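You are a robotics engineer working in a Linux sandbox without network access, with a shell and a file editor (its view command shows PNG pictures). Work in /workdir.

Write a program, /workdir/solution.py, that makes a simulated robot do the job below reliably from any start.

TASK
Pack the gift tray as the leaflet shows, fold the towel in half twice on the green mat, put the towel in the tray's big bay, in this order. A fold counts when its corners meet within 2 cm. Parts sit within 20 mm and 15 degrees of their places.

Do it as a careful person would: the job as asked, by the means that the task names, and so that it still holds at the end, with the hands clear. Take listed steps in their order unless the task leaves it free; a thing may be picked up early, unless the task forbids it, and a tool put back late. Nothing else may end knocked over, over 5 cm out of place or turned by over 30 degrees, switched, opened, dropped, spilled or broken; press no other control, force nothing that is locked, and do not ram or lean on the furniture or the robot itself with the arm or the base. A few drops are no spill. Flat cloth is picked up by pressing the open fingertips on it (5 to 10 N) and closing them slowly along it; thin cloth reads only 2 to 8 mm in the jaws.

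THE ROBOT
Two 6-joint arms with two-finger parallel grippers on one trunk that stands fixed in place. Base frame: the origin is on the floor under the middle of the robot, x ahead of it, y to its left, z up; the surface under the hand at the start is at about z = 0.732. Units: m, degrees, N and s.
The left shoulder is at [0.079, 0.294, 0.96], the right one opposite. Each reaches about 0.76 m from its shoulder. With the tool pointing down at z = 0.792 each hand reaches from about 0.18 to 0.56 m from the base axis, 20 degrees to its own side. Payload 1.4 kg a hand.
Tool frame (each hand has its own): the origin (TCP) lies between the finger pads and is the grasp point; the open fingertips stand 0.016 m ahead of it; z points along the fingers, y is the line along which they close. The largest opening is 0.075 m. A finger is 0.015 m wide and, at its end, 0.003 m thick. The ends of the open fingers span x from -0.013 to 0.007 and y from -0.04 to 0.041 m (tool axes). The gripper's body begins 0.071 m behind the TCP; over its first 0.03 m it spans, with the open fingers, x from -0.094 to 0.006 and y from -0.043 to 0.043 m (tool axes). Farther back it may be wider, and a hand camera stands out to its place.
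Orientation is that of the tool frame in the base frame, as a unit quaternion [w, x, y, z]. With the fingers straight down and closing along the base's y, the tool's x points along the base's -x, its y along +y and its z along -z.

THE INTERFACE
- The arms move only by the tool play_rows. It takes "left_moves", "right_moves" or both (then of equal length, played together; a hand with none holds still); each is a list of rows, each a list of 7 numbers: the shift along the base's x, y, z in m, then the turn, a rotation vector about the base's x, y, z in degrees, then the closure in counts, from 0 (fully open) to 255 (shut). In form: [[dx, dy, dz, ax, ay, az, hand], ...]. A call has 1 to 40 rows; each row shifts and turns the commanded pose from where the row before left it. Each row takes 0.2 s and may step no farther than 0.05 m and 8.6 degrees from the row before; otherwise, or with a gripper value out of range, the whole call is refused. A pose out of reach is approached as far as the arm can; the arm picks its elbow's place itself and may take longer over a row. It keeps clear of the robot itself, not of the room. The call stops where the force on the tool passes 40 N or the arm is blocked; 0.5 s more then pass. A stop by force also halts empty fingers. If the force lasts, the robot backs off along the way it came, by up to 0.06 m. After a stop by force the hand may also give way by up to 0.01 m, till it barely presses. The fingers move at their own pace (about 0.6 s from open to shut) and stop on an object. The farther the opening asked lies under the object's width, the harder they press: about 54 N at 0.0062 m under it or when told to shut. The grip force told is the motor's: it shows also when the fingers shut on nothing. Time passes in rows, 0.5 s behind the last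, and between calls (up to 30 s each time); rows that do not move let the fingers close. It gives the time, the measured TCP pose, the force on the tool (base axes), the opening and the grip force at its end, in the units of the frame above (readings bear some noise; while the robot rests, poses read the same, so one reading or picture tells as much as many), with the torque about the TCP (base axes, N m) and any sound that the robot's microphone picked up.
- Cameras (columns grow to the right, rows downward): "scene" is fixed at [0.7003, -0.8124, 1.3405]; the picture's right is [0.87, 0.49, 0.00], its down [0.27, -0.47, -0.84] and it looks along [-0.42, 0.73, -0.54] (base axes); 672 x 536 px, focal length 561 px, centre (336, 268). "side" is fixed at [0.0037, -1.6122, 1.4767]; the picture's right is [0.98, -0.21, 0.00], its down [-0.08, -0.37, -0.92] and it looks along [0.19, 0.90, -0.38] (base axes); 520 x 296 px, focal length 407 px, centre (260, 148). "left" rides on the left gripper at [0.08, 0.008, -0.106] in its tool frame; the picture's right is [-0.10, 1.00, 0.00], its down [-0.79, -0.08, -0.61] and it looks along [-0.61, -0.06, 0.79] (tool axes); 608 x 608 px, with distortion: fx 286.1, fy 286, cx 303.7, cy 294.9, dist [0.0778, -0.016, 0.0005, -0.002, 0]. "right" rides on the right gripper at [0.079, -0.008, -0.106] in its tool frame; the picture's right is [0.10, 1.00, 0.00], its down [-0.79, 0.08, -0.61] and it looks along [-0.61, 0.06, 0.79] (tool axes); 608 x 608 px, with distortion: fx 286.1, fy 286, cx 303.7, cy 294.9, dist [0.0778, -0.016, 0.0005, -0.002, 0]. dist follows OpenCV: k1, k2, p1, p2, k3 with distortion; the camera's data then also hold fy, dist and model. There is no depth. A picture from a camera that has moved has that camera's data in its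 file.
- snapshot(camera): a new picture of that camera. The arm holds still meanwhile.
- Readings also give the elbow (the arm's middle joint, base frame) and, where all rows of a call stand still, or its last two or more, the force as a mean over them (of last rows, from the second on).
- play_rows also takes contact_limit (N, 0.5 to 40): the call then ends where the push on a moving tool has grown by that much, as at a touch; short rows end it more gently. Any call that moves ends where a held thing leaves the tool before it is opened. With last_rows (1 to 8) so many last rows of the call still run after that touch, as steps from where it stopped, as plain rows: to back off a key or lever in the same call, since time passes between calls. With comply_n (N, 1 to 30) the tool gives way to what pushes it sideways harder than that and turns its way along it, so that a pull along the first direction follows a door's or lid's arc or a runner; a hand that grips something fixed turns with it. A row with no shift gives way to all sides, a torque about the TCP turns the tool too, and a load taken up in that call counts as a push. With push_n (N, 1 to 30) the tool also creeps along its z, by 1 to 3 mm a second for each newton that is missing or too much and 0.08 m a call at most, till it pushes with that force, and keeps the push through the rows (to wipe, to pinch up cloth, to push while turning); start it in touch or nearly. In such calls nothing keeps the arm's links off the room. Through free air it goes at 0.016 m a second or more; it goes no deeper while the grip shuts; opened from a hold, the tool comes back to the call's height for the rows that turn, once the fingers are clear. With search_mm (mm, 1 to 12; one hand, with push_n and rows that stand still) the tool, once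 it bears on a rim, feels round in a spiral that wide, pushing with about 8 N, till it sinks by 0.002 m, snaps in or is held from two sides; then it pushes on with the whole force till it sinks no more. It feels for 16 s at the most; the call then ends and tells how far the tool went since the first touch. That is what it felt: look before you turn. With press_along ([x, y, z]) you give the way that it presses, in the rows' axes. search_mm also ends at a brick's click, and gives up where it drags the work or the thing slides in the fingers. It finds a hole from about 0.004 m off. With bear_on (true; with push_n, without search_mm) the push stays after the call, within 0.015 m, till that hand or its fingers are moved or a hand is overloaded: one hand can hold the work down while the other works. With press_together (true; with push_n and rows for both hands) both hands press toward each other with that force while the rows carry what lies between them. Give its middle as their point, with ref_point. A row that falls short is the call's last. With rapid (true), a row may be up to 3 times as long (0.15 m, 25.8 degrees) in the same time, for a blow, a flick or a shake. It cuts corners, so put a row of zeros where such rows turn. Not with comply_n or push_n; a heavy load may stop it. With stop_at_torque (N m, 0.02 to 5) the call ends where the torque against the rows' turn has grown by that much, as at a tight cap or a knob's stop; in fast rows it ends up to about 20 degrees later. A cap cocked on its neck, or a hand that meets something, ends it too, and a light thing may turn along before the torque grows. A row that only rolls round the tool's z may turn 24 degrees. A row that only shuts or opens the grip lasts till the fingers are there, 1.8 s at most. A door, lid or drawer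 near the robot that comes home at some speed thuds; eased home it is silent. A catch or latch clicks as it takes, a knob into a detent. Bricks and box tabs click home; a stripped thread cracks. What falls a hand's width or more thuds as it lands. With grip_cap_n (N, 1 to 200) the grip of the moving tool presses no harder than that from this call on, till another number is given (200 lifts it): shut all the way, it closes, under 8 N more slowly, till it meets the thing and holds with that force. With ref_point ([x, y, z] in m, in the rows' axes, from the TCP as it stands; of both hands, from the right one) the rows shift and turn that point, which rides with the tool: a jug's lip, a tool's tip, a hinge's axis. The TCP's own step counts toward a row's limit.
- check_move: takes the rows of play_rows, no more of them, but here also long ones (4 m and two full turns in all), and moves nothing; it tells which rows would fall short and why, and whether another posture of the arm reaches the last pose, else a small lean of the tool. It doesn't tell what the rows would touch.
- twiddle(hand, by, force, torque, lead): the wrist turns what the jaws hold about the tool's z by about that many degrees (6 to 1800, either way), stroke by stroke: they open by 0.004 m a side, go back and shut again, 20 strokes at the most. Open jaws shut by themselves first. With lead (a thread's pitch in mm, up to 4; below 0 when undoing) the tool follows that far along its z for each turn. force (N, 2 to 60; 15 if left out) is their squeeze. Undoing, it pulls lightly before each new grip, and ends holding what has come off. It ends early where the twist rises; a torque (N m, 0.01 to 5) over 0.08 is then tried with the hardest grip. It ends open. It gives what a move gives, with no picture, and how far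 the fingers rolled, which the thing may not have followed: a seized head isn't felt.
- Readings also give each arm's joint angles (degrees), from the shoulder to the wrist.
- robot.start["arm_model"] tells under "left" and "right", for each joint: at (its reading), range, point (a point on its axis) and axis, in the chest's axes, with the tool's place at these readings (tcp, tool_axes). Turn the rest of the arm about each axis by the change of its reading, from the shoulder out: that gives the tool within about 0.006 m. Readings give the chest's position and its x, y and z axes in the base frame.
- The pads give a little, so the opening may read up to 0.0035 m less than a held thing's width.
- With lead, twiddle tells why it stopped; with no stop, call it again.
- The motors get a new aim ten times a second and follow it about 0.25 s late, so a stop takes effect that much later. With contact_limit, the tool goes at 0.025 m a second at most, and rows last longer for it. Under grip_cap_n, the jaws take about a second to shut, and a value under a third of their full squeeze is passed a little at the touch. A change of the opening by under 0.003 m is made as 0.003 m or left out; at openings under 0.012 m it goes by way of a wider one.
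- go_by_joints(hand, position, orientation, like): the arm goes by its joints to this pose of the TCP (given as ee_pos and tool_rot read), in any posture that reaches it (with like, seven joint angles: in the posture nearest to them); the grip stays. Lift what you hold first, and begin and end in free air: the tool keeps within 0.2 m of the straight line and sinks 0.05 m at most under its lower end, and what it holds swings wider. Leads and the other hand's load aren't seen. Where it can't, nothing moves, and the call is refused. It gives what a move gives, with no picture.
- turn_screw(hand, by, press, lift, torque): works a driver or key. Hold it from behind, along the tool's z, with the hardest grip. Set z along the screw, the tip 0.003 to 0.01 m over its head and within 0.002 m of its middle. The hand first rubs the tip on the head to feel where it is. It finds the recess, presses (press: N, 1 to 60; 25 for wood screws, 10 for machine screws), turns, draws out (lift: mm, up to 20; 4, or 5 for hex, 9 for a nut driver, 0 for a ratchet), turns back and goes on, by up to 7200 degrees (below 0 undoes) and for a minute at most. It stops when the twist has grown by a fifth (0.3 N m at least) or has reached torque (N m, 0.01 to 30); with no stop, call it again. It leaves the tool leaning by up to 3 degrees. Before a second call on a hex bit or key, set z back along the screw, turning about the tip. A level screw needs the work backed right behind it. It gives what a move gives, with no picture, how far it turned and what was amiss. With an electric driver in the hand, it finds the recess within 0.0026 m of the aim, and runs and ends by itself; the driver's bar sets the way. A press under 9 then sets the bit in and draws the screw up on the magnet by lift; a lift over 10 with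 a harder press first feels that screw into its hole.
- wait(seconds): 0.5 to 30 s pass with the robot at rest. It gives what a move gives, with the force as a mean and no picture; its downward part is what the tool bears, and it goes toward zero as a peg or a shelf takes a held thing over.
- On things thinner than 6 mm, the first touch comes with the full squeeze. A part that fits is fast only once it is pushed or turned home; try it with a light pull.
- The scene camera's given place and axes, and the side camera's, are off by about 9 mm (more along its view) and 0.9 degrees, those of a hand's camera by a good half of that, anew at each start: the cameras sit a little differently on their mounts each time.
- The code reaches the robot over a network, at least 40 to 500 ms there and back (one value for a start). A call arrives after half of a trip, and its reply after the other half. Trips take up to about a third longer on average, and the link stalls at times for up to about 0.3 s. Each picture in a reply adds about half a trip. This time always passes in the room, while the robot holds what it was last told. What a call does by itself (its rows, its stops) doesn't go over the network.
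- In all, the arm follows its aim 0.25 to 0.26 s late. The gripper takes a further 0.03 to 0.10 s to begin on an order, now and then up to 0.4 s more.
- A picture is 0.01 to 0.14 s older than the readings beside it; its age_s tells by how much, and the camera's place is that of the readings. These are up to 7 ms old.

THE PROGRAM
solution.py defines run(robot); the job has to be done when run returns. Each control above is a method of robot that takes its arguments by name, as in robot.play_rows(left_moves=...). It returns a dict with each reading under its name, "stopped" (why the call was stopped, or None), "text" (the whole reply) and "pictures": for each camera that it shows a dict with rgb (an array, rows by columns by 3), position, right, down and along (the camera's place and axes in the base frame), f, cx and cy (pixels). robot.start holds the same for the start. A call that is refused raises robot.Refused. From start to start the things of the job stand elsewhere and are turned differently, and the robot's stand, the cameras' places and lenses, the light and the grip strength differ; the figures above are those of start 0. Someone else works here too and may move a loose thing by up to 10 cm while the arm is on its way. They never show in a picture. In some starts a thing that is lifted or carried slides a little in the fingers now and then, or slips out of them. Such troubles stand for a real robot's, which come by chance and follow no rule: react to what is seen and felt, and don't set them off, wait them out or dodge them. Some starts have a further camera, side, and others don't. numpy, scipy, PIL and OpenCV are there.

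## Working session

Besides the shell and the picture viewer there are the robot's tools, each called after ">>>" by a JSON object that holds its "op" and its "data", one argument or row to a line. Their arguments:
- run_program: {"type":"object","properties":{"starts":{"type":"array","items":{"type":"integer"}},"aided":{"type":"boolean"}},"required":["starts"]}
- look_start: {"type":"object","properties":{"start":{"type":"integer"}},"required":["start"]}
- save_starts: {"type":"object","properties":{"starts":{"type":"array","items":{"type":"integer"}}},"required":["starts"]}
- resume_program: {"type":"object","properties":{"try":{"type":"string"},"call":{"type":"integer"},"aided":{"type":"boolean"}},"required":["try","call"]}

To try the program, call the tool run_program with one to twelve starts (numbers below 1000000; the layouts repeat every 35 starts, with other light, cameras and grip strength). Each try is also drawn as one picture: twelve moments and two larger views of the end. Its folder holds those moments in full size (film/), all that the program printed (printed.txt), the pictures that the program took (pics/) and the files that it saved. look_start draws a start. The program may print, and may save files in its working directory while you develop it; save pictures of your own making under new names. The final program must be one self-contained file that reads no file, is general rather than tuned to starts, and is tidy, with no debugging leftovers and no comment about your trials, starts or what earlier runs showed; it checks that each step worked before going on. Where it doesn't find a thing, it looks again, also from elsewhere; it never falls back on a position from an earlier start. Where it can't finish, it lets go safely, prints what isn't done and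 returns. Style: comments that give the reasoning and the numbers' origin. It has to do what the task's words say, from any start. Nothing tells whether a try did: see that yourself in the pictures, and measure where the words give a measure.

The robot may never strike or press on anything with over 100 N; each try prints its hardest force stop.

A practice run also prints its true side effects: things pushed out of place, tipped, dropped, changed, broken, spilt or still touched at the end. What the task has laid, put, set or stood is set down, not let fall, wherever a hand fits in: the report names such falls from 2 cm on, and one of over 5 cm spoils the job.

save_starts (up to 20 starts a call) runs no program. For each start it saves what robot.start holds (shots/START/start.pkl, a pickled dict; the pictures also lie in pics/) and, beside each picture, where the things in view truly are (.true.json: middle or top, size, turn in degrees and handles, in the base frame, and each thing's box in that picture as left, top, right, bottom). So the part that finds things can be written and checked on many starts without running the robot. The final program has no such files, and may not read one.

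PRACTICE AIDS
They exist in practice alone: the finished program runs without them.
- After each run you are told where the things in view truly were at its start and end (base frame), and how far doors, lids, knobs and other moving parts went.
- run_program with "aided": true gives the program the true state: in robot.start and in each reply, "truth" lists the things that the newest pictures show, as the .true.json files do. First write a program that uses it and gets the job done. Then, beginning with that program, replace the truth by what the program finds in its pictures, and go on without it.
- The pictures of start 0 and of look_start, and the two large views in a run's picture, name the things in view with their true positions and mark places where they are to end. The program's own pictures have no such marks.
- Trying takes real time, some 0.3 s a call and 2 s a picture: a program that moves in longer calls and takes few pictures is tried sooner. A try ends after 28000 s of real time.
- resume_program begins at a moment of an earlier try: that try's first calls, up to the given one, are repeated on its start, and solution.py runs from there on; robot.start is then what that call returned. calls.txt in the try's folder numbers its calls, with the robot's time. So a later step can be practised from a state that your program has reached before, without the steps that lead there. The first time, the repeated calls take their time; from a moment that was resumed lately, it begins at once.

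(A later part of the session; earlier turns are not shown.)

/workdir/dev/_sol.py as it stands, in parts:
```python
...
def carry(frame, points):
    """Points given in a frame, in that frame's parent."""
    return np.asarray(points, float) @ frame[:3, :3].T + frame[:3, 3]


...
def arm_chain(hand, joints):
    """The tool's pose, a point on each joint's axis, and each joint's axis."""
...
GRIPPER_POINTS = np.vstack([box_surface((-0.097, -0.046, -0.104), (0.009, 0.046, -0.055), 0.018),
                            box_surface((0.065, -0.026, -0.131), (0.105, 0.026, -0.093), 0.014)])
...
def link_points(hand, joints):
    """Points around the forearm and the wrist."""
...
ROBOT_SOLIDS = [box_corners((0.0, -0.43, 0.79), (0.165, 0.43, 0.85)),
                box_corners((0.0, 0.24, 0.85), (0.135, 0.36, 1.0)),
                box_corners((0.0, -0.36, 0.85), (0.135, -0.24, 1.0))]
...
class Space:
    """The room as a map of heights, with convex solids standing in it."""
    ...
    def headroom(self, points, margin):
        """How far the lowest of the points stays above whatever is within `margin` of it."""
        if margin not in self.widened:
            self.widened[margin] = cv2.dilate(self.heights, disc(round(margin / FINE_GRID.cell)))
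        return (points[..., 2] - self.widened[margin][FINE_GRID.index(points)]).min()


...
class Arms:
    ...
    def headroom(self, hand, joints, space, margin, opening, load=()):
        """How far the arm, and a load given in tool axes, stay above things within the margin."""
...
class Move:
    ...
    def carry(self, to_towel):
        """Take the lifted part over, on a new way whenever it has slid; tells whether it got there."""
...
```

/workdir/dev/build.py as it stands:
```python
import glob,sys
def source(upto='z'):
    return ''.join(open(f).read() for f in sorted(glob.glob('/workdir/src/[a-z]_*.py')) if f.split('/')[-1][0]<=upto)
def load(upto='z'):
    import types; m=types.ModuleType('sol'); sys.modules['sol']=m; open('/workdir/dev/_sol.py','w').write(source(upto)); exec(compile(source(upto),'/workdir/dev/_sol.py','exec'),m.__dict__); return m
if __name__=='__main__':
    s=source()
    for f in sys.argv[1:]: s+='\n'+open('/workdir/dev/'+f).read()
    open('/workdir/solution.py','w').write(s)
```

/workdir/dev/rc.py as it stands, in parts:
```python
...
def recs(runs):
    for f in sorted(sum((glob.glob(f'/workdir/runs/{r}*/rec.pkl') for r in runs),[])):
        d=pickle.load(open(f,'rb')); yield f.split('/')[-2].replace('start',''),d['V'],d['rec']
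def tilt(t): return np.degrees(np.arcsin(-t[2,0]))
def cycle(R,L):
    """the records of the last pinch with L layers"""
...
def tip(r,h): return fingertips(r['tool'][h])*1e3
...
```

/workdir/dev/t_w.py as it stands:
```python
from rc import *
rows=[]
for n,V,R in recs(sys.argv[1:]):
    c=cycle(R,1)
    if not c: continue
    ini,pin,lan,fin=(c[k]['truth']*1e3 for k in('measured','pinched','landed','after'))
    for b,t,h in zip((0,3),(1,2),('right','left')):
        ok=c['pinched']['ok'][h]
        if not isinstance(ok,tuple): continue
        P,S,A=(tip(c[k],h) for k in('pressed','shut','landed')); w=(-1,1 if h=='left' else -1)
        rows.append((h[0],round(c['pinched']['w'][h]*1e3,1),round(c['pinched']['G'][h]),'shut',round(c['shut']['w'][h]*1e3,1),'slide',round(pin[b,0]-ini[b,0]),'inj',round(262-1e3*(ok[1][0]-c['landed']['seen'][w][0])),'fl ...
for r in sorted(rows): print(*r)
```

```bash
cd /workdir/dev; python3 t_w.py 04 039 038 037| cut -c1-150
```

```text
l 2.0 59 shut 6.2 slide 10 inj 10 flap 12 res -3 tilt 20 bite 18 041_50
l 2.0 60 shut 2.0 slide 15 inj 11 flap 11 res 0 tilt 41 bite 16 037_124
l 2.0 60 shut 2.2 slide 16 inj 13 flap 10 res 2 tilt 40 bite 16 038_124
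l 2.1 52 shut 6.0 slide 9 inj 8 flap 10 res -2 tilt 28 bite 19 041_31
l 2.1 55 shut 4.9 slide 9 inj 9 flap 10 res 2 tilt 24 bite 21 037_131
l 2.2 43 shut 2.5 slide 6 inj 10 flap 4 res 6 tilt 40 bite 21 037_123
l 2.2 50 shut 5.5 slide 7 inj 9 flap 12 res 2 tilt 20 bite 22 040_180
l 2.2 52 shut 2.2 slide 5 inj 10 flap 11 res 2 tilt 24 bite 21 038_112
l 2.2 52 shut 4.0 slide 10 inj 8 flap 7 res 5 tilt 24 bite 18 037_112
l 2.2 52 shut 4.8 slide 8 inj 9 flap 10 res 1 tilt 24 bite 20 040_182
l 2.2 54 shut 2.4 slide 4 inj 11 flap 1 res 4 tilt 16 bite 18 039_140
l 2.2 59 shut 2.2 slide 14 inj 13 flap 11 res 1 tilt 40 bite 20 039_159
l 2.3 50 shut 2.7 slide 7 inj 10 flap 21 res -7 tilt 20 bite 21 037_110
l 2.3 50 shut 11.2 slide 23 inj 16 flap 11 res 3 tilt 44 bite 17 037_126
l 2.3 50 shut 12.5 slide 6 inj 5 flap 10 res 3 tilt 20 bite 20 039_145
l 2.3 52 shut 6.2 slide 9 inj 4 flap 11 res -1 tilt 8 bite 20 038_117
l 2.3 52 shut 6.6 slide 9 inj 8 flap 13 res -2 tilt 8 bite 19 039_152
l 2.3 53 shut 17.6 slide 7 inj 9 flap 11 res -4 tilt 16 bite 19 041_29
l 2.3 54 shut 2.3 slide 7 inj 10 flap 10 res -3 tilt 12 bite 21 039_142
l 2.3 54 shut 5.6 slide 8 inj 10 flap 9 res 0 tilt 8 bite 19 038_107
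l 2.3 54 shut 5.7 slide 7 inj 8 flap 10 res 0 tilt 12 bite 20 039_141
l 2.3 54 shut 6.1 slide 7 inj 9 flap 10 res -1 tilt 8 bite 22 037_107
l 2.3 54 shut 6.2 slide 8 inj 9 flap 11 res -3 tilt 8 bite 19 040_177
l 2.4 47 shut 6.6 slide 7 inj 8 flap 5 res -1 tilt 40 bite 20 040_193
l 2.4 50 shut 6.2 slide 8 inj 8 flap 11 res -6 tilt 8 bite 20 038_108
l 2.4 50 shut 7.0 slide 8 inj 7 flap 17 res -12 tilt 8 bite 20 037_116
l 2.4 54 shut 2.4 slide 10 inj 14 flap 15 res -4 tilt 12 bite 23 038_106
l 2.4 54 shut 10.3 slide 7 inj 8 flap 12 res -4 tilt 12 bite 21 037_106
l 2.5 50 shut 5.7 slide 9 inj 10 flap 15 res -6 tilt 32 bite 20 041_18
l 2.5 50 shut 16.7 slide 11 inj 11 flap 34 res -25 tilt 8 bite 19 041_11
l 2.5 52 shut 5.3 slide 10 inj 10 flap 11 res -3 tilt 8 bite 18 040_187
l 2.5 60 shut 2.5 slide 25 inj 22 flap 17 res 3 tilt 40 bite 17 040_194
l 2.6 14 shut 3.5 slide 8 inj 10 flap 9 res 1 tilt 12 bite 20 040_176
l 2.6 50 shut 5.7 slide 23 inj 18 flap 25 res -5 tilt 40 bite 16 039_161
l 2.7 50 shut 2.7 slide 6 inj 11 flap 14 res -2 tilt 20 bite 21 038_110
l 2.7 51 shut 2.7 slide 6 inj 13 flap 9 res 0 tilt 8 bite 18 039_143
l 2.8 54 shut 3.2 slide 17 inj 22 flap 19 res -8 tilt 8 bite 22 038_105
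l 2.8 54 shut 14.6 slide 22 inj 24 flap 32 res -12 tilt 8 bite 22 041_0
l 2.8 57 shut 3.0 slide 22 inj 23 flap 25 res -11 tilt 8 bite 21 041_52
l 3.0 50 shut 6.7 slide 18 inj 3 flap 39 res -50 tilt 8 bite 21 038_116
l 3.2 50 shut 3.4 slide 14 inj 17 flap 33 res -16 tilt 40 bite 21 039_158
l 3.2 54 shut 3.2 slide 22 inj 23 flap 27 res -16 tilt 8 bite 22 040_175
l 3.5 8 shut 14.9 slide 12 inj 14 flap 13 res -3 tilt 8 bite 21 040_209
l 3.5 52 shut 3.5 slide 15 inj 20 flap 26 res -9 tilt 24 bite 22 039_147
l 3.6 51 shut 3.6 slide 15 inj 25 flap 32 res -20 tilt 8 bite 24 040_178
l 3.6 54 shut 6.8 slide -1 inj 24 flap 8 res 1 tilt 8 bite 22 037_105
l 4.4 6 shut 4.8 slide 19 inj 17 flap 22 res -11 tilt 44 bite 19 041_21
l 5.9 8 shut 6.2 slide 5 inj 8 flap 10 res 1 tilt 40 bite 21 038_123
r 2.2 52 shut 2.2 slide 8 inj 11 flap 4 res -7 tilt 28 bite 18 040_182
r 2.2 52 shut 2.4 slide 8 inj 13 flap 5 res -2 tilt 32 bite 20 038_112
r 2.2 52 shut 5.2 slide 8 inj 12 flap 4 res -3 tilt 32 bite 21 037_112
r 2.2 60 shut 2.2 slide 13 inj 12 flap 2 res -3 tilt 45 bite 17 038_124
r 2.2 60 shut 2.2 slide 15 inj 13 flap 3 res -1 tilt 45 bite 17 039_159
r 2.3 50 shut 2.5 slide 12 inj 13 flap 1 res 1 tilt 37 bite 19 037_110
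r 2.3 50 shut 10.9 slide 16 inj 11 flap 3 res -3 tilt 45 bite 17 037_126
r 2.3 50 shut 12.9 slide 10 inj 13 flap 2 res -3 tilt 36 bite 19 039_145
r 2.3 51 shut 2.3 slide 13 inj 16 flap 2 res 2 tilt 45 bite 19 039_161
r 2.3 52 shut 2.3 slide 6 inj 13 flap 3 res -4 tilt 32 bite 23 039_152
r 2.3 52 shut 2.3 slide 7 inj 14 flap 3 res -3 tilt 32 bite 23 038_117
r 2.3 53 shut 14.7 slide 8 inj 11 flap 0 res -2 tilt 36 bite 22 041_29
r 2.3 54 shut 4.9 slide 7 inj 14 flap 5 res 0 tilt 28 bite 22 038_107
r 2.4 46 shut 2.4 slide 8 inj 12 flap 5 res -5 tilt 28 bite 21 039_147
r 2.4 51 shut 2.4 slide 8 inj 11 flap -3 res -6 tilt 12 bite 20 040_178
r 2.4 52 shut 2.4 slide 8 inj 13 flap 5 res -3 tilt 32 bite 21 041_31
r 2.4 53 shut 2.4 slide 13 inj 12 flap 0 res -1 tilt 45 bite 18 037_124
r 2.4 54 shut 2.4 slide 9 inj 14 flap 7 res -6 tilt 8 bite 22 038_105
r 2.4 54 shut 6.0 slide 6 inj 19 flap 9 res -4 tilt 8 bite 24 037_105
r 2.4 56 shut 5.6 slide 6 inj 12 flap 5 res -4 tilt 33 bite 23 037_131
r 2.4 59 shut 2.4 slide 8 inj 13 flap 5 res -2 tilt 32 bite 23 041_50
r 2.5 44 shut 2.7 slide 13 inj 20 flap 15 res -4 tilt 32 bite 21 039_158
r 2.5 50 shut 2.5 slide 7 inj 13 flap 4 res -2 tilt 32 bite 21 038_123
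r 2.5 50 shut 2.5 slide 8 inj 13 flap 6 res -4 tilt 32 bite 20 037_123
r 2.5 50 shut 2.5 slide 15 inj 15 flap 5 res -1 tilt 36 bite 20 038_110
r 2.5 50 shut 2.6 slide 11 inj 15 flap 3 res -2 tilt 37 bite 20 040_180
r 2.5 50 shut 14.6 slide 8 inj 13 flap -2 res -5 tilt 8 bite 20 041_11
r 2.5 51 shut 2.7 slide 4 inj 19 flap 2 res -11 tilt 8 bite 24 039_143
r 2.5 51 shut 5.0 slide 9 inj 12 flap 5 res -3 tilt 32 bite 20 041_18
r 2.5 51 shut 14.9 slide 4 inj 9 flap 2 res -6 tilt 8 bite 20 041_0
r 2.5 52 shut 6.0 slide 5 inj 16 flap 7 res -6 tilt 32 bite 23 040_187
r 2.5 54 shut 2.5 slide 3 inj 18 flap 9 res -2 tilt 25 bite 22 039_142
r 2.5 54 shut 2.5 slide 6 inj 11 flap 5 res -4 tilt 8 bite 21 040_175
r 2.5 54 shut 5.5 slide 6 inj 9 flap 2 res 0 tilt 8 bite 20 039_141
r 2.5 57 shut 2.5 slide 5 inj 15 flap 4 res 0 tilt 8 bite 23 041_52
r 2.5 60 shut 2.5 slide 15 inj 15 flap 3 res 1 tilt 45 bite 16 040_194
r 2.6 49 shut 2.7 slide 10 inj 16 flap 12 res -7 tilt 32 bite 21 040_193
r 2.7 50 shut 3.0 slide 6 inj 11 flap 1 res -9 tilt 8 bite 21 038_116
r 2.7 50 shut 5.7 slide 6 inj 9 flap 5 res -8 tilt 8 bite 21 037_116
r 2.7 51 shut 2.7 slide 10 inj 15 flap 3 res -2 tilt 24 bite 20 040_177
r 2.7 51 shut 5.7 slide 6 inj 14 flap 1 res -7 tilt 12 bite 24 038_108
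r 2.7 54 shut 2.7 slide 6 inj 12 flap 3 res -1 tilt 8 bite 22 038_106
r 2.7 54 shut 10.5 slide 8 inj 10 flap 5 res -5 tilt 8 bite 21 037_106
r 2.9 55 shut 5.2 slide 9 inj 16 flap 5 res 0 tilt 28 bite 22 037_107
r 3.0 6 shut 15.4 slide 7 inj 14 flap 0 res -4 tilt -12 bite 22 040_209
r 3.1 7 shut 3.5 slide 17 inj 15 flap 3 res -1 tilt 45 bite 15 041_21
r 3.5 6 shut 4.4 slide 8 inj 11 flap -1 res 1 tilt 8 bite 18 040_176
r 3.8 7 shut 5.0 slide 9 inj 23 flap 11 res -11 tilt 8 bite 26 039_140
```

```bash
cd /workdir; n=$(grep -n "pinch_pose right" runs/041_start0/out.txt | sed -n 2p | cut -d: -f1); sed -n "$n,+22p" runs/041_start0/out.txt | cut -c1-210; echo; n=$(grep -n "pinch_pose right" runs/041_start52/out.txt | sed -n 2p | cut -d: -f1); sed -n "$n,+16p" runs/041_start52/out.txt | cut -c1-210
```

```text
pinch_pose right [-108.0, -13.5, 7.6] z [-0.01  0.18 -0.98] y [-0.06  0.98  0.18] 0
hanging_pose  [-109.3, 47.5, 75.3] z [ 0.09  0.01 -1.  ] y [-0.06  1.    0.  ] 
hanging_pose  [-109.3, 47.5, 205.3] z [ 0.09  0.01 -1.  ] y [-0.06  1.    0.  ] 
#405 t738.6 (1236+1.9) 7  r [0.2333, -0.0711, 0.809] [ 41  17 129  26  79  39] F [1.9, 1.6, 0.2] w 0.0744 0.1  
#406 snap right idx 108 (1.6)
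#407 t739.8 (1240+0.9) 2  r [0.2333, -0.0712, 0.809] [ 41  17 129  26  79  39] F [2.4, 1.7, -0.4] w 0.0744 0.2  
#408 t741.6 (1241+1.7) 6  r [0.2327, -0.0715, 0.7719] [ 41  23 132  16  80  39] F [-0.3, -0.6, 0.8] w 0.0744 0.0  
#409 t742.8 (1242+1.5) 3  r [0.232, -0.0724, 0.7697] [ 41  23 133  16  80  39] F [0.6, 0.6, 1.6] w 0.0744 0.1  
#410 t744.0 (1244+2.7) 3  r [0.2313, -0.0736, 0.762] [ 41  24 133  14  80  39] F [-0.8, -0.9, 0.4] w 0.0747 0.3  
#411 t745.0 (1247+3.4) 5 {'push_n': 7, 'press_along': [0, 0, -1]} r [0.2319, -0.0734, 0.7606] [ 41  25 133  14  80  39] F [-0.9, -0.5, 1.2] w 0.0744 0.4  
#412 t750.1 (1250+19.8) 18  r [0.2323, -0.0677, 0.7638] [ 41  25 133  14  78  39] F [0.1, -0.2, 2.0] w 0.0183 5.1 stopped in row 14 (right hand): the held thing left the tool; the commanded pose is now the meas
#413 t756.1 (1270+28.4) 4 {'push_n': 7, 'press_along': [0, 0, -1]} r [0.2324, -0.0642, 0.7654] [ 41  24 133  13  77  39] F [-0.6, 0.3, 3.5] w 0.0115 34.8  
#414 t757.5 (1298+5.3) 4  r [0.2321, -0.0663, 0.7754] [ 41  22 132  16  78  39] F [3.0, 2.9, -1.8] w 0.0112 33.7  
#415 t758.7 (1303+3.9) 3  r [0.2321, -0.0675, 0.7803] [ 41  22 132  18  78  39] F [-2.5, -2.5, -0.2] w 0.0112 34.1  
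PINCH 4 [0.0112] {'right': np.float64(41.3)} corners [[-146.0, -44.5]]
#416 snap right idx 109 (1.7)
#417 t761.4 (1309+9.6) 7  r [0.227, -0.0071, 0.8304] [ 55  22 113  39  91  52] F [-0.9, -3.1, -0.5] w 0.0099 54.0  
#418 snap right idx 110 (1.6)
!LEFT BEHIND
#419 t764.2 (1320+11.6) 10  r [0.2344, -0.0694, 0.7672] [ 42  24 132  16  80  40] F [0.5, -0.6, 6.6] w 0.0099 53.9  
#420 t765.1 (1332+4.4) 3  r [0.2341, -0.0697, 0.7668] [ 42  24 132  15  80  40] F [0.8, 0.8, 6.8] w 0.0099 54.0  
#421 snap right idx 111 (1.6)
#422 t772.6 (1338+24.1) 4  r [0.2344, -0.0693, 0.7691] [ 42  24 132  16  80  40] F [-0.2, 1.0, 1.2] w 0.075 0.0  

pinch_pose right [-106.4, -27.1, 8.0] z [ 0.13  0.18 -0.97] y [-0.05  0.98  0.18] 0
hanging_pose  [-108.4, 33.9, 75.3] z [ 0.09  0.   -1.  ] y [-0.03  1.    0.  ] 
hanging_pose  [-108.4, 33.9, 205.3] z [ 0.09  0.   -1.  ] y [-0.03  1.    0.  ] 
#357 t637.1 (1046+2.3) 11  l [0.2931, 0.3074, 0.9677] [ -2  -3 110  69  90  -1] F [1.4, -0.9, 0.3] w 0.075 0.1  
#358 t640.3 (1048+2.9) 13  r [0.2876, -0.051, 0.8108] [ 40  23 118  29  86  43] F [0.3, -0.4, 0.4] w 0.075 0.1  
#359 snap right idx 98 (1.3)
#360 t641.4 (1052+0.8) 2  r [0.2875, -0.051, 0.8108] [ 40  23 118  29  86  43] F [0.8, -0.8, 0.7] w 0.075 0.1  
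#361 t643.2 (1053+2.9) 6  r [0.2882, -0.049, 0.7647] [ 40  30 120  20  86  43] F [1.0, 1.2, 0.1] w 0.075 0.0  
#362 t644.3 (1056+4.5) 3  r [0.2864, -0.0507, 0.7641] [ 40  30 120  20  85  43] F [0.8, -0.2, -1.0] w 0.075 0.1  
#363 t645.5 (1061+4.7) 3  r [0.2866, -0.05, 0.7609] [ 40  31 120  19  85  43] F [0.2, 0.6, 0.6] w 0.075 0.0  
#364 t647.1 (1066+6.8) 5 {'push_n': 7, 'press_along': [0, 0, -1]} r [0.287, -0.0499, 0.7562] [ 40  32 120  18  85  43] F [-2.2, -1.9, 8.6] w 0.075 0.0  
#365 t652.3 (1072+27.7) 18  r [0.2913, -0.0362, 0.758] [ 41  32 120  16  83  43] F [-0.9, -0.1, 6.1] w 0.0122 51.9  
#366 t653.7 (1100+9.5) 4  r [0.288, -0.0435, 0.7666] [ 40  30 120  19  84  43] F [-0.1, 0.2, -1.6] w 0.0116 49.1  
#367 t654.8 (1109+7.3) 3  r [0.2848, -0.0481, 0.7756] [ 40  29 120  22  84  43] F [-0.1, 1.7, -2.1] w 0.0116 48.0  
PINCH 4 [0.0116] {'right': np.float64(44.2)} corners [[-148.3, -57.8]]
#368 snap right idx 99 (1.8)
#369 t657.0 (1119+15.3) 7  r [0.2891, 0.0105, 0.8306] [49 36 91 52 92 52] F [-1.9, -2.0, -0.4] w 0.0114 47.5  
```

```bash
cd /workdir; ls runs/041_start0 | head -20; sed -n 409,414p runs/041_start0/calls.txt | cut -c1-600; grep -n "JOINT_RANGE" src/a_geom.py | head; grep -n "push_n" runs/040_start175/out.txt | cut -c1-200
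```

```text
calls.txt
film
film.png
log.pkl
out.txt
pics
printed.txt
rec.pkl
solution.py
409 742.8 s play_rows
410 744.0 s play_rows
411 745.0 s play_rows
412 750.1 s play_rows
413 756.1 s play_rows
414 757.5 s play_rows
137:JOINT_RANGE = np.array([[-148, 173], [-88, 118], [2, 175], [-88, 88], [2, 178], [-118, 118]], float)
185:    room = np.minimum(joints - JOINT_RANGE[:, 0], JOINT_RANGE[:, 1] - joints).min(-1)
68:#53 t98.7 (167+5.2) 5 {'push_n': 7, 'press_along': [0, 0, -1]} l [0.4602, 0.1045, 0.7508] [ 27  61  65  58  80 -60] F [-0.9, 1.3, 4.4] w 0.032 0.0 r [0.4751, -0.2163, 0.7492] [ 13  51  84  47  79 -
105:#83 t149.1 (321+5.9) 5 {'push_n': 7, 'press_along': [0, 0, -1]} l [0.2479, 0.1052, 0.7517] [ 35  30 127  23  81  37] F [-0.5, 0.8, 7.6] w 0.0457 0.2  
147:#113 t213.2 (559+3.2) 5 {'push_n': 7, 'press_along': [0, 0, -1]} r [0.2492, -0.2186, 0.7598] [ 12  18 144  16  78   7] F [-1.2, -0.3, 1.8] w 0.0745 0.2  
182:#138 t278.3 (819+9.0) 5 {'push_n': 7, 'press_along': [0, 0, -1]} r [0.3001, -0.2048, 0.7576] [ 13  19 142   6  81  20] F [-3.3, -1.0, 10.8] w 0.0749 0.1  
217:#163 t323.6 (1013+6.4) 5 {'push_n': 7, 'press_along': [0, 0, -1]} r [0.2672, -0.1968, 0.7559] [ 14  21 141  13  79  22] F [-1.8, -1.1, 9.3] w 0.0749 0.1  
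```

```bash
cd /workdir; cat src/d_space.py; sed -n 75,216p src/a_geom.py
```

```text
# ---------------------------------------------------------------------------------------------
# Free space
# ---------------------------------------------------------------------------------------------

# The gripper's body and its camera (tool axes), each with 3 mm to spare.
GRIPPER_POINTS = np.vstack([box_surface((-0.097, -0.046, -0.104), (0.009, 0.046, -0.055), 0.018),
                            box_surface((0.065, -0.026, -0.131), (0.105, 0.026, -0.093), 0.014)])
# The wrist's motors and the links are 34 mm in radius at most; balls of 44 mm stand in for them.
LINK_BALL = 0.044 * unit(box_surface((-1, -1, -1), (1, 1, 1), 1.5))


@functools.lru_cache(maxsize=None)
def hand_points(opening):
    """Points on the fingers and the gripper, in the tool frame."""
    levels = np.arange(FINGERTIP_Z, -0.072, -0.003)
    points = [GRIPPER_POINTS]
    for side in (-1, 1):
        corners = finger_points(opening, side).reshape(len(FINGER_Z), -1)
        corners = np.array([np.interp(-levels, -FINGER_Z, column) for column in corners.T])
        corners = corners.T.reshape(-1, 4, 3)
        points += [corners.reshape(-1, 3), corners[::2, :2].mean(1), corners[::2, 2:].mean(1)]
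    return np.vstack(points)


def link_points(hand, joints):
    """Points around the forearm and the wrist."""
    tool, points, axes = arm_chain(hand, joints)
    elbow, pitch, wrist = points[2:5]
    outward = -MIRROR[hand] * axes[4]       # the fifth joint's housing juts out this way
    centres = [elbow + (pitch - elbow) * share for share in (0, 0.25, 0.5, 0.75)]
    centres += [pitch + 0.012 * axes[3], pitch - 0.012 * axes[3], wrist,
                wrist + 0.04 * tool[:3, 2], wrist + 0.075 * outward]
    return (np.array(centres)[:, None] + LINK_BALL).reshape(-1, 3)


FINE_GRID = Grid((0.1, -0.8), (0.9, 0.75), 0.001)
# The platform on which the arms stand, and their feet, as far as the robot keeps clear of them.
ROBOT_SOLIDS = [box_corners((0.0, -0.43, 0.79), (0.165, 0.43, 0.85)),
                box_corners((0.0, 0.24, 0.85), (0.135, 0.36, 1.0)),
                box_corners((0.0, -0.36, 0.85), (0.135, -0.24, 1.0))]
# The tray's floor, its four walls and its two dividers (mm, from the middle of its floor).
TRAY_SOLIDS = [box_corners(low, high) * 1e-3 for low, high in (
    ((-135, -185, -5), (135, 185, 0)),
    ((-135, -185, 0), (-130, 185, 31)), ((130, -185, 0), (135, 185, 31)),
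    ((-135, -185, 0), (135, -180, 31)), ((-135, 180, 0), (135, 185, 31)),
    ((-135, -4.5, 0), (135, 0, 31)), ((70, -185, 0), (74, 0, 31)))]
# Another job's things, up to 62 mm high, lie from 5 cm to the right of the tray on.
NEIGHBOURS = box_corners((-0.2, -0.6, 0), (0.2, -0.235, 0.065))
TOWEL_HALF = np.array([0.131, 0.191])
TOWEL_Z = 0.7365


class Space:
    """The room as a map of heights, with convex solids standing in it."""

    def __init__(self, solids):
        self.heights = np.full(FINE_GRID.shape, TABLE_Z, np.float32)
        for corners in solids:
            low, high = FINE_GRID.index(corners.min(0)), FINE_GRID.index(corners.max(0))
            window = np.s_[low[0]:high[0] + 1, low[1]:high[1] + 1]
            cells = FINE_GRID.points[window]
            covered = np.zeros(cells.shape[:2], np.uint8)
            fill_hull(covered, (corners[:, :2] - cells[0, 0])[:, ::-1] / FINE_GRID.cell, 1)
            faces = spatial.ConvexHull(corners).equations
            faces = faces[faces[:, 2] > 0.1]
            tops = (-(cells @ faces[:, :2].T + faces[:, 3]) / faces[:, 2]).min(-1)
            self.heights[window] = np.maximum(self.heights[window], covered * tops)
        self.widened = {}

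    def headroom(self, points, margin):
        """How far the lowest of the points stays above whatever is within `margin` of it."""
        if margin not in self.widened:
            self.widened[margin] = cv2.dilate(self.heights, disc(round(margin / FINE_GRID.cell)))
        return (points[..., 2] - self.widened[margin][FINE_GRID.index(points)]).min()

def flat_pose(x, y, z, yaw):
    return pose((x, y, z), rot_z(yaw))


def yaw_of(frame):
    return math.degrees(math.atan2(frame[1, 0], frame[0, 0]))


def inverse(frame):
    return pose(-frame[:3, :3].T @ frame[:3, 3], frame[:3, :3].T)


def carry(frame, points):
    """Points given in a frame, in that frame's parent."""
    return np.asarray(points, float) @ frame[:3, :3].T + frame[:3, 3]


def shifted(frame, shift):
    return pose(frame[:3, 3] + shift, frame[:3, :3])


def blend(a, b, share):
    turn = rotation(share * rotation_vector(b[:3, :3] @ a[:3, :3].T))
    return pose(a[:3, 3] + share * (b[:3, 3] - a[:3, 3]), turn @ a[:3, :3])


def gap(a, b):
    """Distance and angle between two poses."""
    return (np.linalg.norm(b[:3, 3] - a[:3, 3]),
            np.linalg.norm(rotation_vector(b[:3, :3] @ a[:3, :3].T)))


def box_corners(low, high):
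    return np.array(list(itertools.product(*zip(low, high))), float)


def box_surface(low, high, spacing):
    """Points on the faces of a box."""
    lines = [np.linspace(a, b, 2 + int((b - a) / spacing)) for a, b in zip(low, high)]
    points = np.stack(np.meshgrid(*lines, indexing="ij"), -1).reshape(-1, 3)
    return points[(np.isclose(points, low) | np.isclose(points, high)).any(1)]


def tool_axes(heading, tilt, bank=0.0):
    """Fingers down, the camera looking towards `heading`, the fingers tilted that way by `tilt`.

    Without bank the closing line stays level, so both fingertips are equally high.
    """
    return rot_z(heading) @ rot_y(-tilt) @ rot_x(bank) @ np.diag([-1.0, 1.0, -1.0])


def tip_pose(point, heading, tilt, bank=0.0):
    """The tool's pose with the middle between its fingertips' lower edges at this point."""
    axes = tool_axes(heading, tilt, bank)
    return pose(point - axes @ (np.clip(tilt, -3, 3) * 0.001, 0, FINGERTIP_Z), axes)


# Link lengths and joint ranges as arm_model gives them (its locked third joint is left out).
SHOULDER_OFFSET, UPPER_ARM, FOREARM, WRIST_LINK = 0.020, 0.2640, 0.2522, 0.0740
FOREARM_BEND = 13.75
TCP_FROM_WRIST = np.array([0.0437, 0.0, 0.1663])
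JOINT_RANGE = np.array([[-148, 173], [-88, 118], [2, 175], [-88, 88], [2, 178], [-118, 118]], float)
MIRROR = {"left": -1.0, "right": 1.0}
ARM_BASE = {"left": np.array([0.06, 0.30, 0.96]), "right": np.array([0.06, -0.30, 0.96])}


def arm_chain(hand, joints):
    """The tool's pose, a point on each joint's axis, and each joint's axis."""
    side = MIRROR[hand]
    plane = rot_z(side * joints[0])
    shoulder = ARM_BASE[hand] + plane[:, 0] * SHOULDER_OFFSET
    elbow = shoulder + plane @ rot_y(joints[1])[:, 2] * UPPER_ARM
    pitch = elbow + plane @ rot_y(joints[1] + joints[2] - FOREARM_BEND)[:, 2] * FOREARM
    link = plane @ rot_y(joints[1] + joints[2] + joints[3])
    wrist = pitch + link[:, 2] * WRIST_LINK
    axes = link @ rot_x(side * (joints[4] - 90)) @ rot_z(side * joints[5])
    across = plane[:, 1]
    return (pose(wrist + axes @ TCP_FROM_WRIST, axes),
            np.array([ARM_BASE[hand], shoulder, elbow, pitch, wrist, wrist]),
            np.array([side * UP, across, across, across, side * link[:, 0], side * axes[:, 2]]))


def solve_arm(hand, tools):
    """The joint angles (elbow up) for one tool pose or an array of them; NaN where too far away."""
    side = MIRROR[hand]
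    x, y, z = np.moveaxis(tools[..., :3, 3] - tools[..., :3, :3] @ TCP_FROM_WRIST - ARM_BASE[hand], -1, 0)
    bearing = np.arctan2(y, x)
    # The tool's axes as seen in the arm's own upright plane.
    c, s = np.cos(bearing)[..., None], np.sin(bearing)[..., None]
    ahead = c * tools[..., 0, :3] + s * tools[..., 1, :3]
    aside = c * tools[..., 1, :3] - s * tools[..., 0, :3]
    pitch = np.arctan2(ahead[..., 2], tools[..., 2, 2]) % (2 * np.pi)
    swing = -np.arcsin(np.clip(aside[..., 2], -1, 1))
    roll = np.arctan2(aside[..., 0], aside[..., 1])
    out = np.hypot(x, y) - SHOULDER_OFFSET - WRIST_LINK * np.sin(pitch)
    up = z - WRIST_LINK * np.cos(pitch)
    cosine = (out ** 2 + up ** 2 - UPPER_ARM ** 2 - FOREARM ** 2) / (2 * UPPER_ARM * FOREARM)
    bend = np.arccos(np.where(np.abs(cosine) <= 1, cosine, np.nan))
    shoulder = np.arctan2(out, up) - np.arctan2(FOREARM * np.sin(bend), UPPER_ARM + FOREARM * cosine)
    elbow = bend + math.radians(FOREARM_BEND)
    return np.degrees(np.stack([side * bearing, shoulder, elbow, pitch - shoulder - elbow,
                                np.pi / 2 + side * swing, side * roll], -1))


def joint_room(joints):
    """Degrees to the nearest joint limit.

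    An elbow within 16 degrees of straight counts as one: there the arm swings and misreads forces.
    """
    room = np.minimum(joints - JOINT_RANGE[:, 0], JOINT_RANGE[:, 1] - joints).min(-1)
    return np.nan_to_num(np.minimum(room, joints[..., 2] - FOREARM_BEND - 16), nan=-180.0)


def gravity_torques(tool, points, axes):
    """Rough torque of the arm's own weight about each joint (N m), from masses of a light arm."""
    masses = np.array([1.2, 0.5, 0.6, 0.4, 0.4, 0.7])
    places = np.array([(points[1] + points[2]) / 2, points[2], (points[2] + points[3]) / 2,
                       points[3], points[4], points[4] + tool[:3, :3] @ (0.01, 0.0, 0.07)])
    beyond = np.arange(6) >= np.array([0, 0, 2, 4, 5, 5])[:, None]
    lever = (beyond * masses) @ places - (beyond @ masses)[:, None] * points
    return 9.81 * (lever[:, 0] * axes[:, 1] - lever[:, 1] * axes[:, 0])


# One finger, seen from the side and from the camera (tool axes, stereo from two openings):
# for each z, the x of its flaring far edge and its thickness. Its near edge is straight.
FINGER_NEAR_X = 0.0055
FINGERTIP_Z = 0.016
FINGER_Z = np.array([16, 10, 2, -4, -9, -14, -20, -26, -34, -42, -49, -55, -60]) * 1e-3
FINGER_FAR_X = np.array([-6, -10.5, -18.5, -24, -28.5, -33.5, -38, -44, -53, -64, -77, -90, -92]) * 1e-3
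FINGER_THICKNESS = np.array([3.2, 3.9, 5.3, 6.4, 7.3, 8.6, 10.3, 12.8, 16.3, 19.0, 21.8, 23.6, 24]) * 1e-3
FINGER_PAD = 0.001      # the visible inner face lies this far behind the opening that is read
OPEN = 0.075


def finger_points(opening, side):
    """Corners of one finger's cross-sections: (section, corner, xyz), outer corners first."""
    inner = np.full_like(FINGER_Z, side * (opening / 2 + FINGER_PAD))
    outer = side * (opening / 2 + FINGER_THICKNESS)
    near = np.full_like(FINGER_Z, FINGER_NEAR_X)
    return np.stack([np.c_[near, outer, FINGER_Z], np.c_[FINGER_FAR_X, outer, FINGER_Z],
                     np.c_[FINGER_FAR_X, inner, FINGER_Z], np.c_[near, inner, FINGER_Z]], axis=1)
```

```bash
cd /workdir/dev; cat ld.py; cat > t_rb.py <<'E'
from rc import *
import glob
sp=Space(ROBOT_SOLIDS); sp.heights[sp.heights<0.75]=0
rows=[]
for n,V,R in recs(sys.argv[1:]):
    for k,r in enumerate(R):
        if r['kind']=='pressed':
            for h in r['tool']:
                if r['w'][h]<.03: continue
                t=arm_chain(h,r['J'][h])[0]; P=carry(t,GRIPPER_POINTS); Lk=link_points(h,r['J'][h])
                hr=[sp.headroom(P,m)*1e3 for m in(0,.004,.01,.02)]
                if hr[-1]<100: rows.append((round(hr[1]),n,h,r['layers'],'tcp',(t[:3,3]*1e3).round().tolist(),'tilt',round(tilt(t)),np.round(hr).tolist(),'links',round(sp.headroom(Lk,.004)*1e3),'Fz',r['F'][h][2],'cam',(carry(t,(.08,0,-.106))*1e3).round().tolist()))
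for r in sorted(rows,key=lambda r:r[0])[:40]: print(*r[1:])
E
python3 t_rb.py 04 039 038 037 036 035
```

```text
import os; os.environ['OMP_NUM_THREADS']='1'
import build,pickle,time; build.load('y'); from sol import *
np.set_printoptions(linewidth=220,suppress=True,precision=4)
class FakeRobot:
    def __init__(s,start): s.start=start
def load(run):
    d=pickle.load(open(f'/workdir/runs/{run}/log.pkl','rb')); arms=Arms(FakeRobot(d['log'][0]['read']))
    arms.calibration.state=d['state']; arms.calibration.covariance=d['cov']; arms.gains=d['gains']; V=[]
    for e in d['log']:
        if e['cam'] in HANDS: v=arms.prepare(View(e['pic'],e['cam'],e['joints'],e['slack'],e['opening']))
        else: v=View(e['pic']); v.classify(np.ones(3))
        v.e=e; V.append(v)
    m=d['T'].get('green mat'); G=arms.calibration.mat@inverse(flat_pose(*m['top'][:2],MAT_Z,wrap(m['yaw']+90,180))) if m else None
    return arms,V,d,G
NAMES=['blue left-foot slide','blue right-foot slide','soap bar','nail brush','bubble bath']
def crop(v,c,size,out=300,img=None):
    u=v.project(np.array([c]))[0]; z=((c-v.camera[:3,3])@v.camera[:3,2]); k=out/(size*286/z*(1+.5*np.sum(((u-v.centre)/286)**2)))
    M=np.array([[k,0,out/2-k*u[0]],[0,k,out/2-k*u[1]]]); return cv2.warpAffine(v.rgb if img is None else img,M,(out,out),flags=cv2.INTER_CUBIC),M
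def sheet(ims,cols,name='m'):
    ims=list(ims); ims+=[np.zeros_like(ims[0])]*(-len(ims)%cols)
    cv2.imwrite(f'/workdir/pics/{name}.png',np.vstack([np.hstack(ims[i:i+cols]) for i in range(0,len(ims),cols)])[:,:,::-1])
def ck(run,n=None):
    import glob,sol
    f=f'/workdir/runs/{run}/ck_{n}.pkl' if n else sorted(glob.glob(f'/workdir/runs/{run}/ck_*.pkl'),key=lambda f:int(f.split('_')[-1][:-4]))[-1]
    class U(pickle.Unpickler):
        def persistent_load(s,p): return None if p=='tap' else getattr(sol,p[4:])
    return U(open(f,'rb')).load()
037_105 right 4 tcp [279.0, -64.0, 754.0] tilt 4 [-18.0, -18.0, -18.0, -18.0] links 281 Fz 6.4 cam [190.0, -48.0, 852.0]
037_105 right 4 tcp [280.0, -69.0, 755.0] tilt 4 [-4.0, -16.0, -16.0, -16.0] links 287 Fz 6.2 cam [191.0, -58.0, 853.0]
035_35 right 4 tcp [270.0, -245.0, 753.0] tilt 1 [-13.0, -13.0, -13.0, -13.0] links 205 Fz 10.1 cam [189.0, -269.0, 855.0]
036_70 right 4 tcp [266.0, -244.0, 753.0] tilt 1 [-13.0, -13.0, -13.0, -13.0] links 207 Fz 10.5 cam [184.0, -263.0, 856.0]
040_175 right 4 tcp [268.0, -197.0, 756.0] tilt 1 [-10.0, -10.0, -10.0, -10.0] links 176 Fz 9.3 cam [184.0, -210.0, 858.0]
040_209 right 4 tcp [277.0, -179.0, 754.0] tilt 3 [19.0, -10.0, -14.0, -14.0] links 203 Fz 9.7 cam [193.0, -203.0, 854.0]
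036_104 right 4 tcp [270.0, -198.0, 752.0] tilt -1 [-9.0, -9.0, -9.0, -9.0] links 201 Fz 7.8 cam [191.0, -212.0, 857.0]
036_70 right 4 tcp [266.0, -248.0, 756.0] tilt 0 [-9.0, -9.0, -9.0, -9.0] links 207 Fz 4.1 cam [184.0, -267.0, 859.0]
035_35 right 4 tcp [269.0, -242.0, 756.0] tilt 0 [-8.0, -8.0, -8.0, -8.0] links 206 Fz 1.9 cam [189.0, -264.0, 860.0]
036_81 right 4 tcp [266.0, -144.0, 756.0] tilt 0 [-8.0, -8.0, -8.0, -8.0] links 199 Fz 8.6 cam [188.0, -170.0, 860.0]
036_104 right 4 tcp [270.0, -198.0, 754.0] tilt -1 [800.0, -7.0, -7.0, -7.0] links 202 Fz 8.4 cam [192.0, -218.0, 860.0]
038_105 right 4 tcp [278.0, -177.0, 759.0] tilt 4 [8.0, -7.0, -7.0, -7.0] links 173 Fz 10.2 cam [191.0, -186.0, 859.0]
040_175 right 4 tcp [249.0, -219.0, 760.0] tilt 1 [-7.0, -7.0, -151.0, -157.0] links 180 Fz 1.8 cam [170.0, -249.0, 862.0]
035_51 left 2 tcp [294.0, 145.0, 754.0] tilt 11 [14.0, -6.0, -30.0, -30.0] links 174 Fz 9.3 cam [195.0, 160.0, 841.0]
036_73 right 4 tcp [263.0, -41.0, 756.0] tilt -1 [-6.0, -6.0, -7.0, -7.0] links 285 Fz 7.1 cam [186.0, -66.0, 862.0]
036_81 right 4 tcp [266.0, -147.0, 758.0] tilt 0 [-6.0, -6.0, -6.0, -6.0] links 200 Fz 1.8 cam [188.0, -172.0, 862.0]
039_140 right 4 tcp [269.0, -182.0, 761.0] tilt 5 [-6.0, -6.0, -6.0, -6.0] links 177 Fz 8.4 cam [181.0, -194.0, 860.0]
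039_140 right 4 tcp [268.0, -174.0, 760.0] tilt 4 [-6.0, -6.0, -6.0, -6.0] links 176 Fz 8.7 cam [180.0, -173.0, 860.0]
041_11 right 4 tcp [246.0, -67.0, 760.0] tilt 1 [-6.0, -6.0, -6.0, -6.0] links 263 Fz 1.2 cam [170.0, -103.0, 862.0]
038_116 left 2 tcp [209.0, 183.0, 755.0] tilt -2 [-5.0, -5.0, -5.0, -142.0] links 158 Fz 2.0 cam [132.0, 195.0, 862.0]
039_140 right 4 tcp [266.0, -178.0, 760.0] tilt 4 [-5.0, -5.0, -5.0, -5.0] links 177 Fz 9.3 cam [179.0, -171.0, 860.0]
041_0 right 4 tcp [232.0, -73.0, 761.0] tilt 0 [-5.0, -5.0, -5.0, -5.0] links 174 Fz 1.2 cam [154.0, -102.0, 864.0]
041_11 right 4 tcp [244.0, -69.0, 760.0] tilt 1 [-5.0, -5.0, -5.0, -5.0] links 196 Fz -0.2 cam [165.0, -96.0, 863.0]
035_38 right 4 tcp [269.0, -31.0, 758.0] tilt -1 [-4.0, -4.0, -4.0, -5.0] links 299 Fz 7.4 cam [191.0, -52.0, 863.0]
038_116 left 2 tcp [208.0, 184.0, 756.0] tilt -2 [-4.0, -4.0, -4.0, -154.0] links 159 Fz 0.8 cam [131.0, 196.0, 863.0]
038_116 right 4 tcp [274.0, -70.0, 762.0] tilt 4 [-4.0, -4.0, -4.0, -4.0] links 291 Fz 9.3 cam [187.0, -78.0, 861.0]
041_0 right 4 tcp [235.0, -79.0, 762.0] tilt 0 [-4.0, -4.0, -4.0, -4.0] links 174 Fz 0.9 cam [157.0, -109.0, 865.0]
039_140 right 4 tcp [269.0, -170.0, 763.0] tilt 4 [-3.0, -3.0, -3.0, -3.0] links 176 Fz 3.2 cam [182.0, -171.0, 863.0]
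037_105 right 4 tcp [281.0, -105.0, 755.0] tilt 4 [802.0, -2.0, -14.0, -14.0] links 300 Fz 7.6 cam [194.0, -92.0, 854.0]
037_116 right 4 tcp [256.0, 11.0, 758.0] tilt -4 [-1.0, -2.0, -2.0, -3.0] links 235 Fz 5.2 cam [182.0, 31.0, 866.0]
037_116 right 4 tcp [257.0, 19.0, 758.0] tilt -4 [-1.0, -2.0, -2.0, -3.0] links 229 Fz 5.3 cam [183.0, 39.0, 866.0]
039_143 left 2 tcp [252.0, 305.0, 751.0] tilt -5 [-1.0, -2.0, -2.0, -151.0] links 320 Fz 8.4 cam [181.0, 317.0, 863.0]
040_209 left 2 tcp [249.0, 153.0, 752.0] tilt -5 [-0.0, -2.0, -2.0, -3.0] links 315 Fz 9.5 cam [179.0, 168.0, 864.0]
035_38 left 2 tcp [246.0, 305.0, 751.0] tilt -5 [-1.0, -1.0, -1.0, -150.0] links 321 Fz 9.8 cam [176.0, 315.0, 863.0]
038_108 left 2 tcp [241.0, 305.0, 752.0] tilt -5 [-1.0, -1.0, -149.0, -149.0] links 204 Fz 8.8 cam [171.0, 315.0, 864.0]
035_35 left 2 tcp [248.0, 108.0, 752.0] tilt -6 [0.0, 0.0, 0.0, -1.0] links 308 Fz 9.1 cam [179.0, 114.0, 865.0]
036_73 right 4 tcp [264.0, -43.0, 761.0] tilt -2 [-0.0, -0.0, -0.0, -1.0] links 286 Fz 2.8 cam [188.0, -68.0, 867.0]
037_116 right 4 tcp [259.0, 28.0, 758.0] tilt -4 [-0.0, -0.0, -1.0, -2.0] links 222 Fz 4.7 cam [185.0, 48.0, 867.0]
037_116 right 4 tcp [263.0, 30.0, 759.0] tilt -4 [0.0, 0.0, -1.0, -1.0] links 219 Fz 3.7 cam [189.0, 50.0, 867.0]
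037_116 right 4 tcp [263.0, 37.0, 758.0] tilt -4 [0.0, 0.0, 0.0, -1.0] links 213 Fz 5.3 cam [190.0, 60.0, 867.0]
```

```bash
cd /workdir/dev; cat > t_l1.py <<'E'
from rc import *
rows=[]
for n,V,R in recs(sys.argv[1:]):
    c=cycle(R,1)
    if not c: continue
    ini,pin,lan,fin=(c[k]['truth']*1e3 for k in('measured','pinched','landed','after'))
    for b,t,h in zip((0,3),(1,2),('right','left')):
        ok=c['pinched']['ok'][h]
        if not isinstance(ok,tuple): continue
        A=tip(c['landed'],h); T=c['landed']['tool'][h]; w=(-1,1 if h=='left' else -1); m=c['landed']['mat'][:2,3]*1e3
        rows.append((h[0],round(np.degrees(np.arcsin(T[0,2]))),'ltilt',round(tilt(T)),'turn',round(np.degrees(np.arctan2(T[1,1],abs(T[0,1])))),'ptilt',round(tilt(c['pressed']['tool'][h])),'mat',int(round(m[0],-1)),int(round(m[1],-1)),'w',round(c['pinched']['w'][h]*1e3,1),'inj',round(262-1e3*(ok[1][0]-c['landed']['seen'][w][0])),'cornerx@land',round(lan[t,0]-A[0]),'z',round(lan[t,2]),'flap',round(A[0]-fin[t,0]),'res',round(fin[t,0]-fin[b,0]),round(fin[t,1]-fin[b,1]),n))
for r in sorted(rows):
    if r[0]=='l': print(*r)
E
python3 t_l1.py 04 039 038 037
```

```text
l -47 ltilt 28 turn -44 ptilt 8 mat 340 40 w 3.0 inj 3 cornerx@land 16 z 17 flap 39 res -50 -13 038_116
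l -46 ltilt 24 turn -47 ptilt 8 mat 340 40 w 2.4 inj 7 cornerx@land 10 z 19 flap 17 res -12 -8 037_116
l -44 ltilt 20 turn -44 ptilt 8 mat 340 30 w 2.5 inj 11 cornerx@land 14 z 15 flap 34 res -25 -16 041_11
l -35 ltilt 8 turn -4 ptilt 8 mat 340 130 w 3.6 inj 25 cornerx@land 3 z 25 flap 32 res -20 -19 040_178
l -35 ltilt 8 turn -3 ptilt 8 mat 340 -70 w 2.8 inj 22 cornerx@land 2 z 21 flap 19 res -8 -9 038_105
l -35 ltilt 8 turn -3 ptilt 8 mat 340 -70 w 2.8 inj 24 cornerx@land -3 z 26 flap 32 res -12 -15 041_0
l -35 ltilt 8 turn -3 ptilt 8 mat 340 -70 w 3.2 inj 23 cornerx@land -2 z 23 flap 27 res -16 -13 040_175
l -30 ltilt 8 turn -3 ptilt 8 mat 340 130 w 2.4 inj 8 cornerx@land -6 z 9 flap 11 res -6 -11 038_108
l -30 ltilt 8 turn -2 ptilt 8 mat 350 -20 w 3.5 inj 14 cornerx@land 2 z 25 flap 13 res -3 -13 040_209
l -14 ltilt 8 turn 0 ptilt 8 mat 340 130 w 2.7 inj 13 cornerx@land -1 z 23 flap 9 res 0 -6 039_143
l -4 ltilt 8 turn 1 ptilt 16 mat 340 -70 w 2.2 inj 11 cornerx@land -3 z 8 flap 1 res 4 -8 039_140
l 0 ltilt 8 turn 2 ptilt 8 mat 340 -70 w 3.6 inj 24 cornerx@land -2 z 22 flap 8 res 1 -6 037_105
l 11 ltilt 8 turn 2 ptilt 8 mat 390 140 w 2.3 inj 4 cornerx@land -1 z 9 flap 11 res -1 -12 038_117
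l 11 ltilt 8 turn 4 ptilt 8 mat 390 140 w 2.3 inj 8 cornerx@land -4 z 12 flap 13 res -2 -11 039_152
l 12 ltilt 8 turn -16 ptilt 40 mat 500 40 w 2.0 inj 13 cornerx@land -7 z 21 flap 10 res 2 -6 038_124
l 12 ltilt 8 turn -16 ptilt 40 mat 500 40 w 2.2 inj 13 cornerx@land -6 z 23 flap 11 res 1 -7 039_159
l 12 ltilt 8 turn -16 ptilt 41 mat 500 40 w 2.0 inj 11 cornerx@land -8 z 21 flap 11 res 0 -8 037_124
l 13 ltilt 8 turn -16 ptilt 40 mat 500 -10 w 2.6 inj 18 cornerx@land -5 z 29 flap 25 res -5 -7 039_161
l 13 ltilt 8 turn -16 ptilt 40 mat 500 40 w 2.5 inj 22 cornerx@land -3 z 17 flap 17 res 3 -8 040_194
l 13 ltilt 8 turn -11 ptilt 44 mat 500 -10 w 4.4 inj 17 cornerx@land -9 z 25 flap 22 res -11 -17 041_21
l 14 ltilt 8 turn -11 ptilt 44 mat 500 -10 w 2.3 inj 16 cornerx@land -9 z 26 flap 11 res 3 -10 037_126
l 15 ltilt 8 turn -1 ptilt 20 mat 450 80 w 2.7 inj 11 cornerx@land -7 z 14 flap 14 res -2 -8 038_110
l 15 ltilt 8 turn -1 ptilt 28 mat 450 -10 w 2.1 inj 8 cornerx@land -5 z 19 flap 10 res -2 -12 041_31
l 15 ltilt 8 turn 4 ptilt 8 mat 390 140 w 2.5 inj 10 cornerx@land -5 z 10 flap 11 res -3 -13 040_187
l 15 ltilt 8 turn 4 ptilt 8 mat 400 -20 w 2.3 inj 9 cornerx@land -5 z 11 flap 11 res -3 -13 040_177
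l 15 ltilt 9 turn 0 ptilt 32 mat 450 -60 w 2.5 inj 10 cornerx@land -6 z 21 flap 15 res -6 -14 041_18
l 16 ltilt 8 turn -1 ptilt 20 mat 450 80 w 2.2 inj 9 cornerx@land -4 z 17 flap 12 res 2 -8 040_180
l 16 ltilt 8 turn -1 ptilt 20 mat 450 80 w 2.3 inj 10 cornerx@land 1 z 31 flap 21 res -7 -8 037_110
l 16 ltilt 8 turn 0 ptilt 20 mat 450 80 w 2.3 inj 5 cornerx@land -5 z 13 flap 10 res 3 -4 039_145
l 16 ltilt 8 turn 4 ptilt 8 mat 400 -20 w 2.3 inj 9 cornerx@land -4 z 10 flap 10 res -1 -10 037_107
l 16 ltilt 8 turn 4 ptilt 8 mat 400 -20 w 2.3 inj 10 cornerx@land 0 z 9 flap 9 res 0 -12 038_107
l 16 ltilt 8 turn 4 ptilt 8 mat 400 -20 w 2.8 inj 23 cornerx@land 0 z 9 flap 25 res -11 -14 041_52
l 16 ltilt 8 turn 4 ptilt 12 mat 390 -70 w 2.3 inj 8 cornerx@land -4 z 14 flap 10 res 0 -10 039_141
l 16 ltilt 8 turn 4 ptilt 12 mat 390 -70 w 2.4 inj 8 cornerx@land -7 z 14 flap 12 res -4 -9 037_106
l 16 ltilt 8 turn 4 ptilt 12 mat 390 -70 w 2.6 inj 10 cornerx@land -6 z 15 flap 9 res 1 -8 040_176
l 16 ltilt 8 turn 4 ptilt 12 mat 400 -20 w 2.3 inj 10 cornerx@land -4 z 10 flap 10 res -3 -10 039_142
l 16 ltilt 8 turn 4 ptilt 16 mat 430 30 w 2.3 inj 9 cornerx@land -6 z 9 flap 11 res -4 -16 041_29
l 16 ltilt 8 turn 4 ptilt 20 mat 440 -10 w 2.0 inj 10 cornerx@land 0 z 26 flap 12 res -3 -13 041_50
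l 16 ltilt 8 turn 4 ptilt 24 mat 440 -10 w 2.2 inj 8 cornerx@land 0 z 10 flap 7 res 5 -12 037_112
l 16 ltilt 8 turn 4 ptilt 24 mat 440 -10 w 2.2 inj 9 cornerx@land -6 z 15 flap 10 res 1 -8 040_182
l 16 ltilt 8 turn 4 ptilt 24 mat 440 40 w 2.1 inj 9 cornerx@land -5 z 17 flap 10 res 2 -8 037_131
l 16 ltilt 8 turn 4 ptilt 40 mat 450 -60 w 5.9 inj 8 cornerx@land -5 z 23 flap 10 res 1 -6 038_123
l 16 ltilt 9 turn 4 ptilt 12 mat 390 -70 w 2.4 inj 14 cornerx@land -7 z 22 flap 15 res -4 -13 038_106
l 16 ltilt 9 turn 4 ptilt 24 mat 440 -10 w 2.2 inj 10 cornerx@land -7 z 13 flap 11 res 2 -5 038_112
l 16 ltilt 9 turn 4 ptilt 24 mat 440 -10 w 3.5 inj 20 cornerx@land -11 z 26 flap 26 res -9 -10 039_147
l 16 ltilt 9 turn 4 ptilt 40 mat 450 -60 w 2.2 inj 10 cornerx@land -6 z 21 flap 4 res 6 -5 037_123
l 16 ltilt 9 turn 4 ptilt 40 mat 450 -60 w 2.4 inj 8 cornerx@land -2 z 28 flap 5 res -1 -5 040_193
l 16 ltilt 9 turn 4 ptilt 40 mat 450 -60 w 3.2 inj 17 cornerx@land -10 z 30 flap 33 res -16 -15 039_158
```

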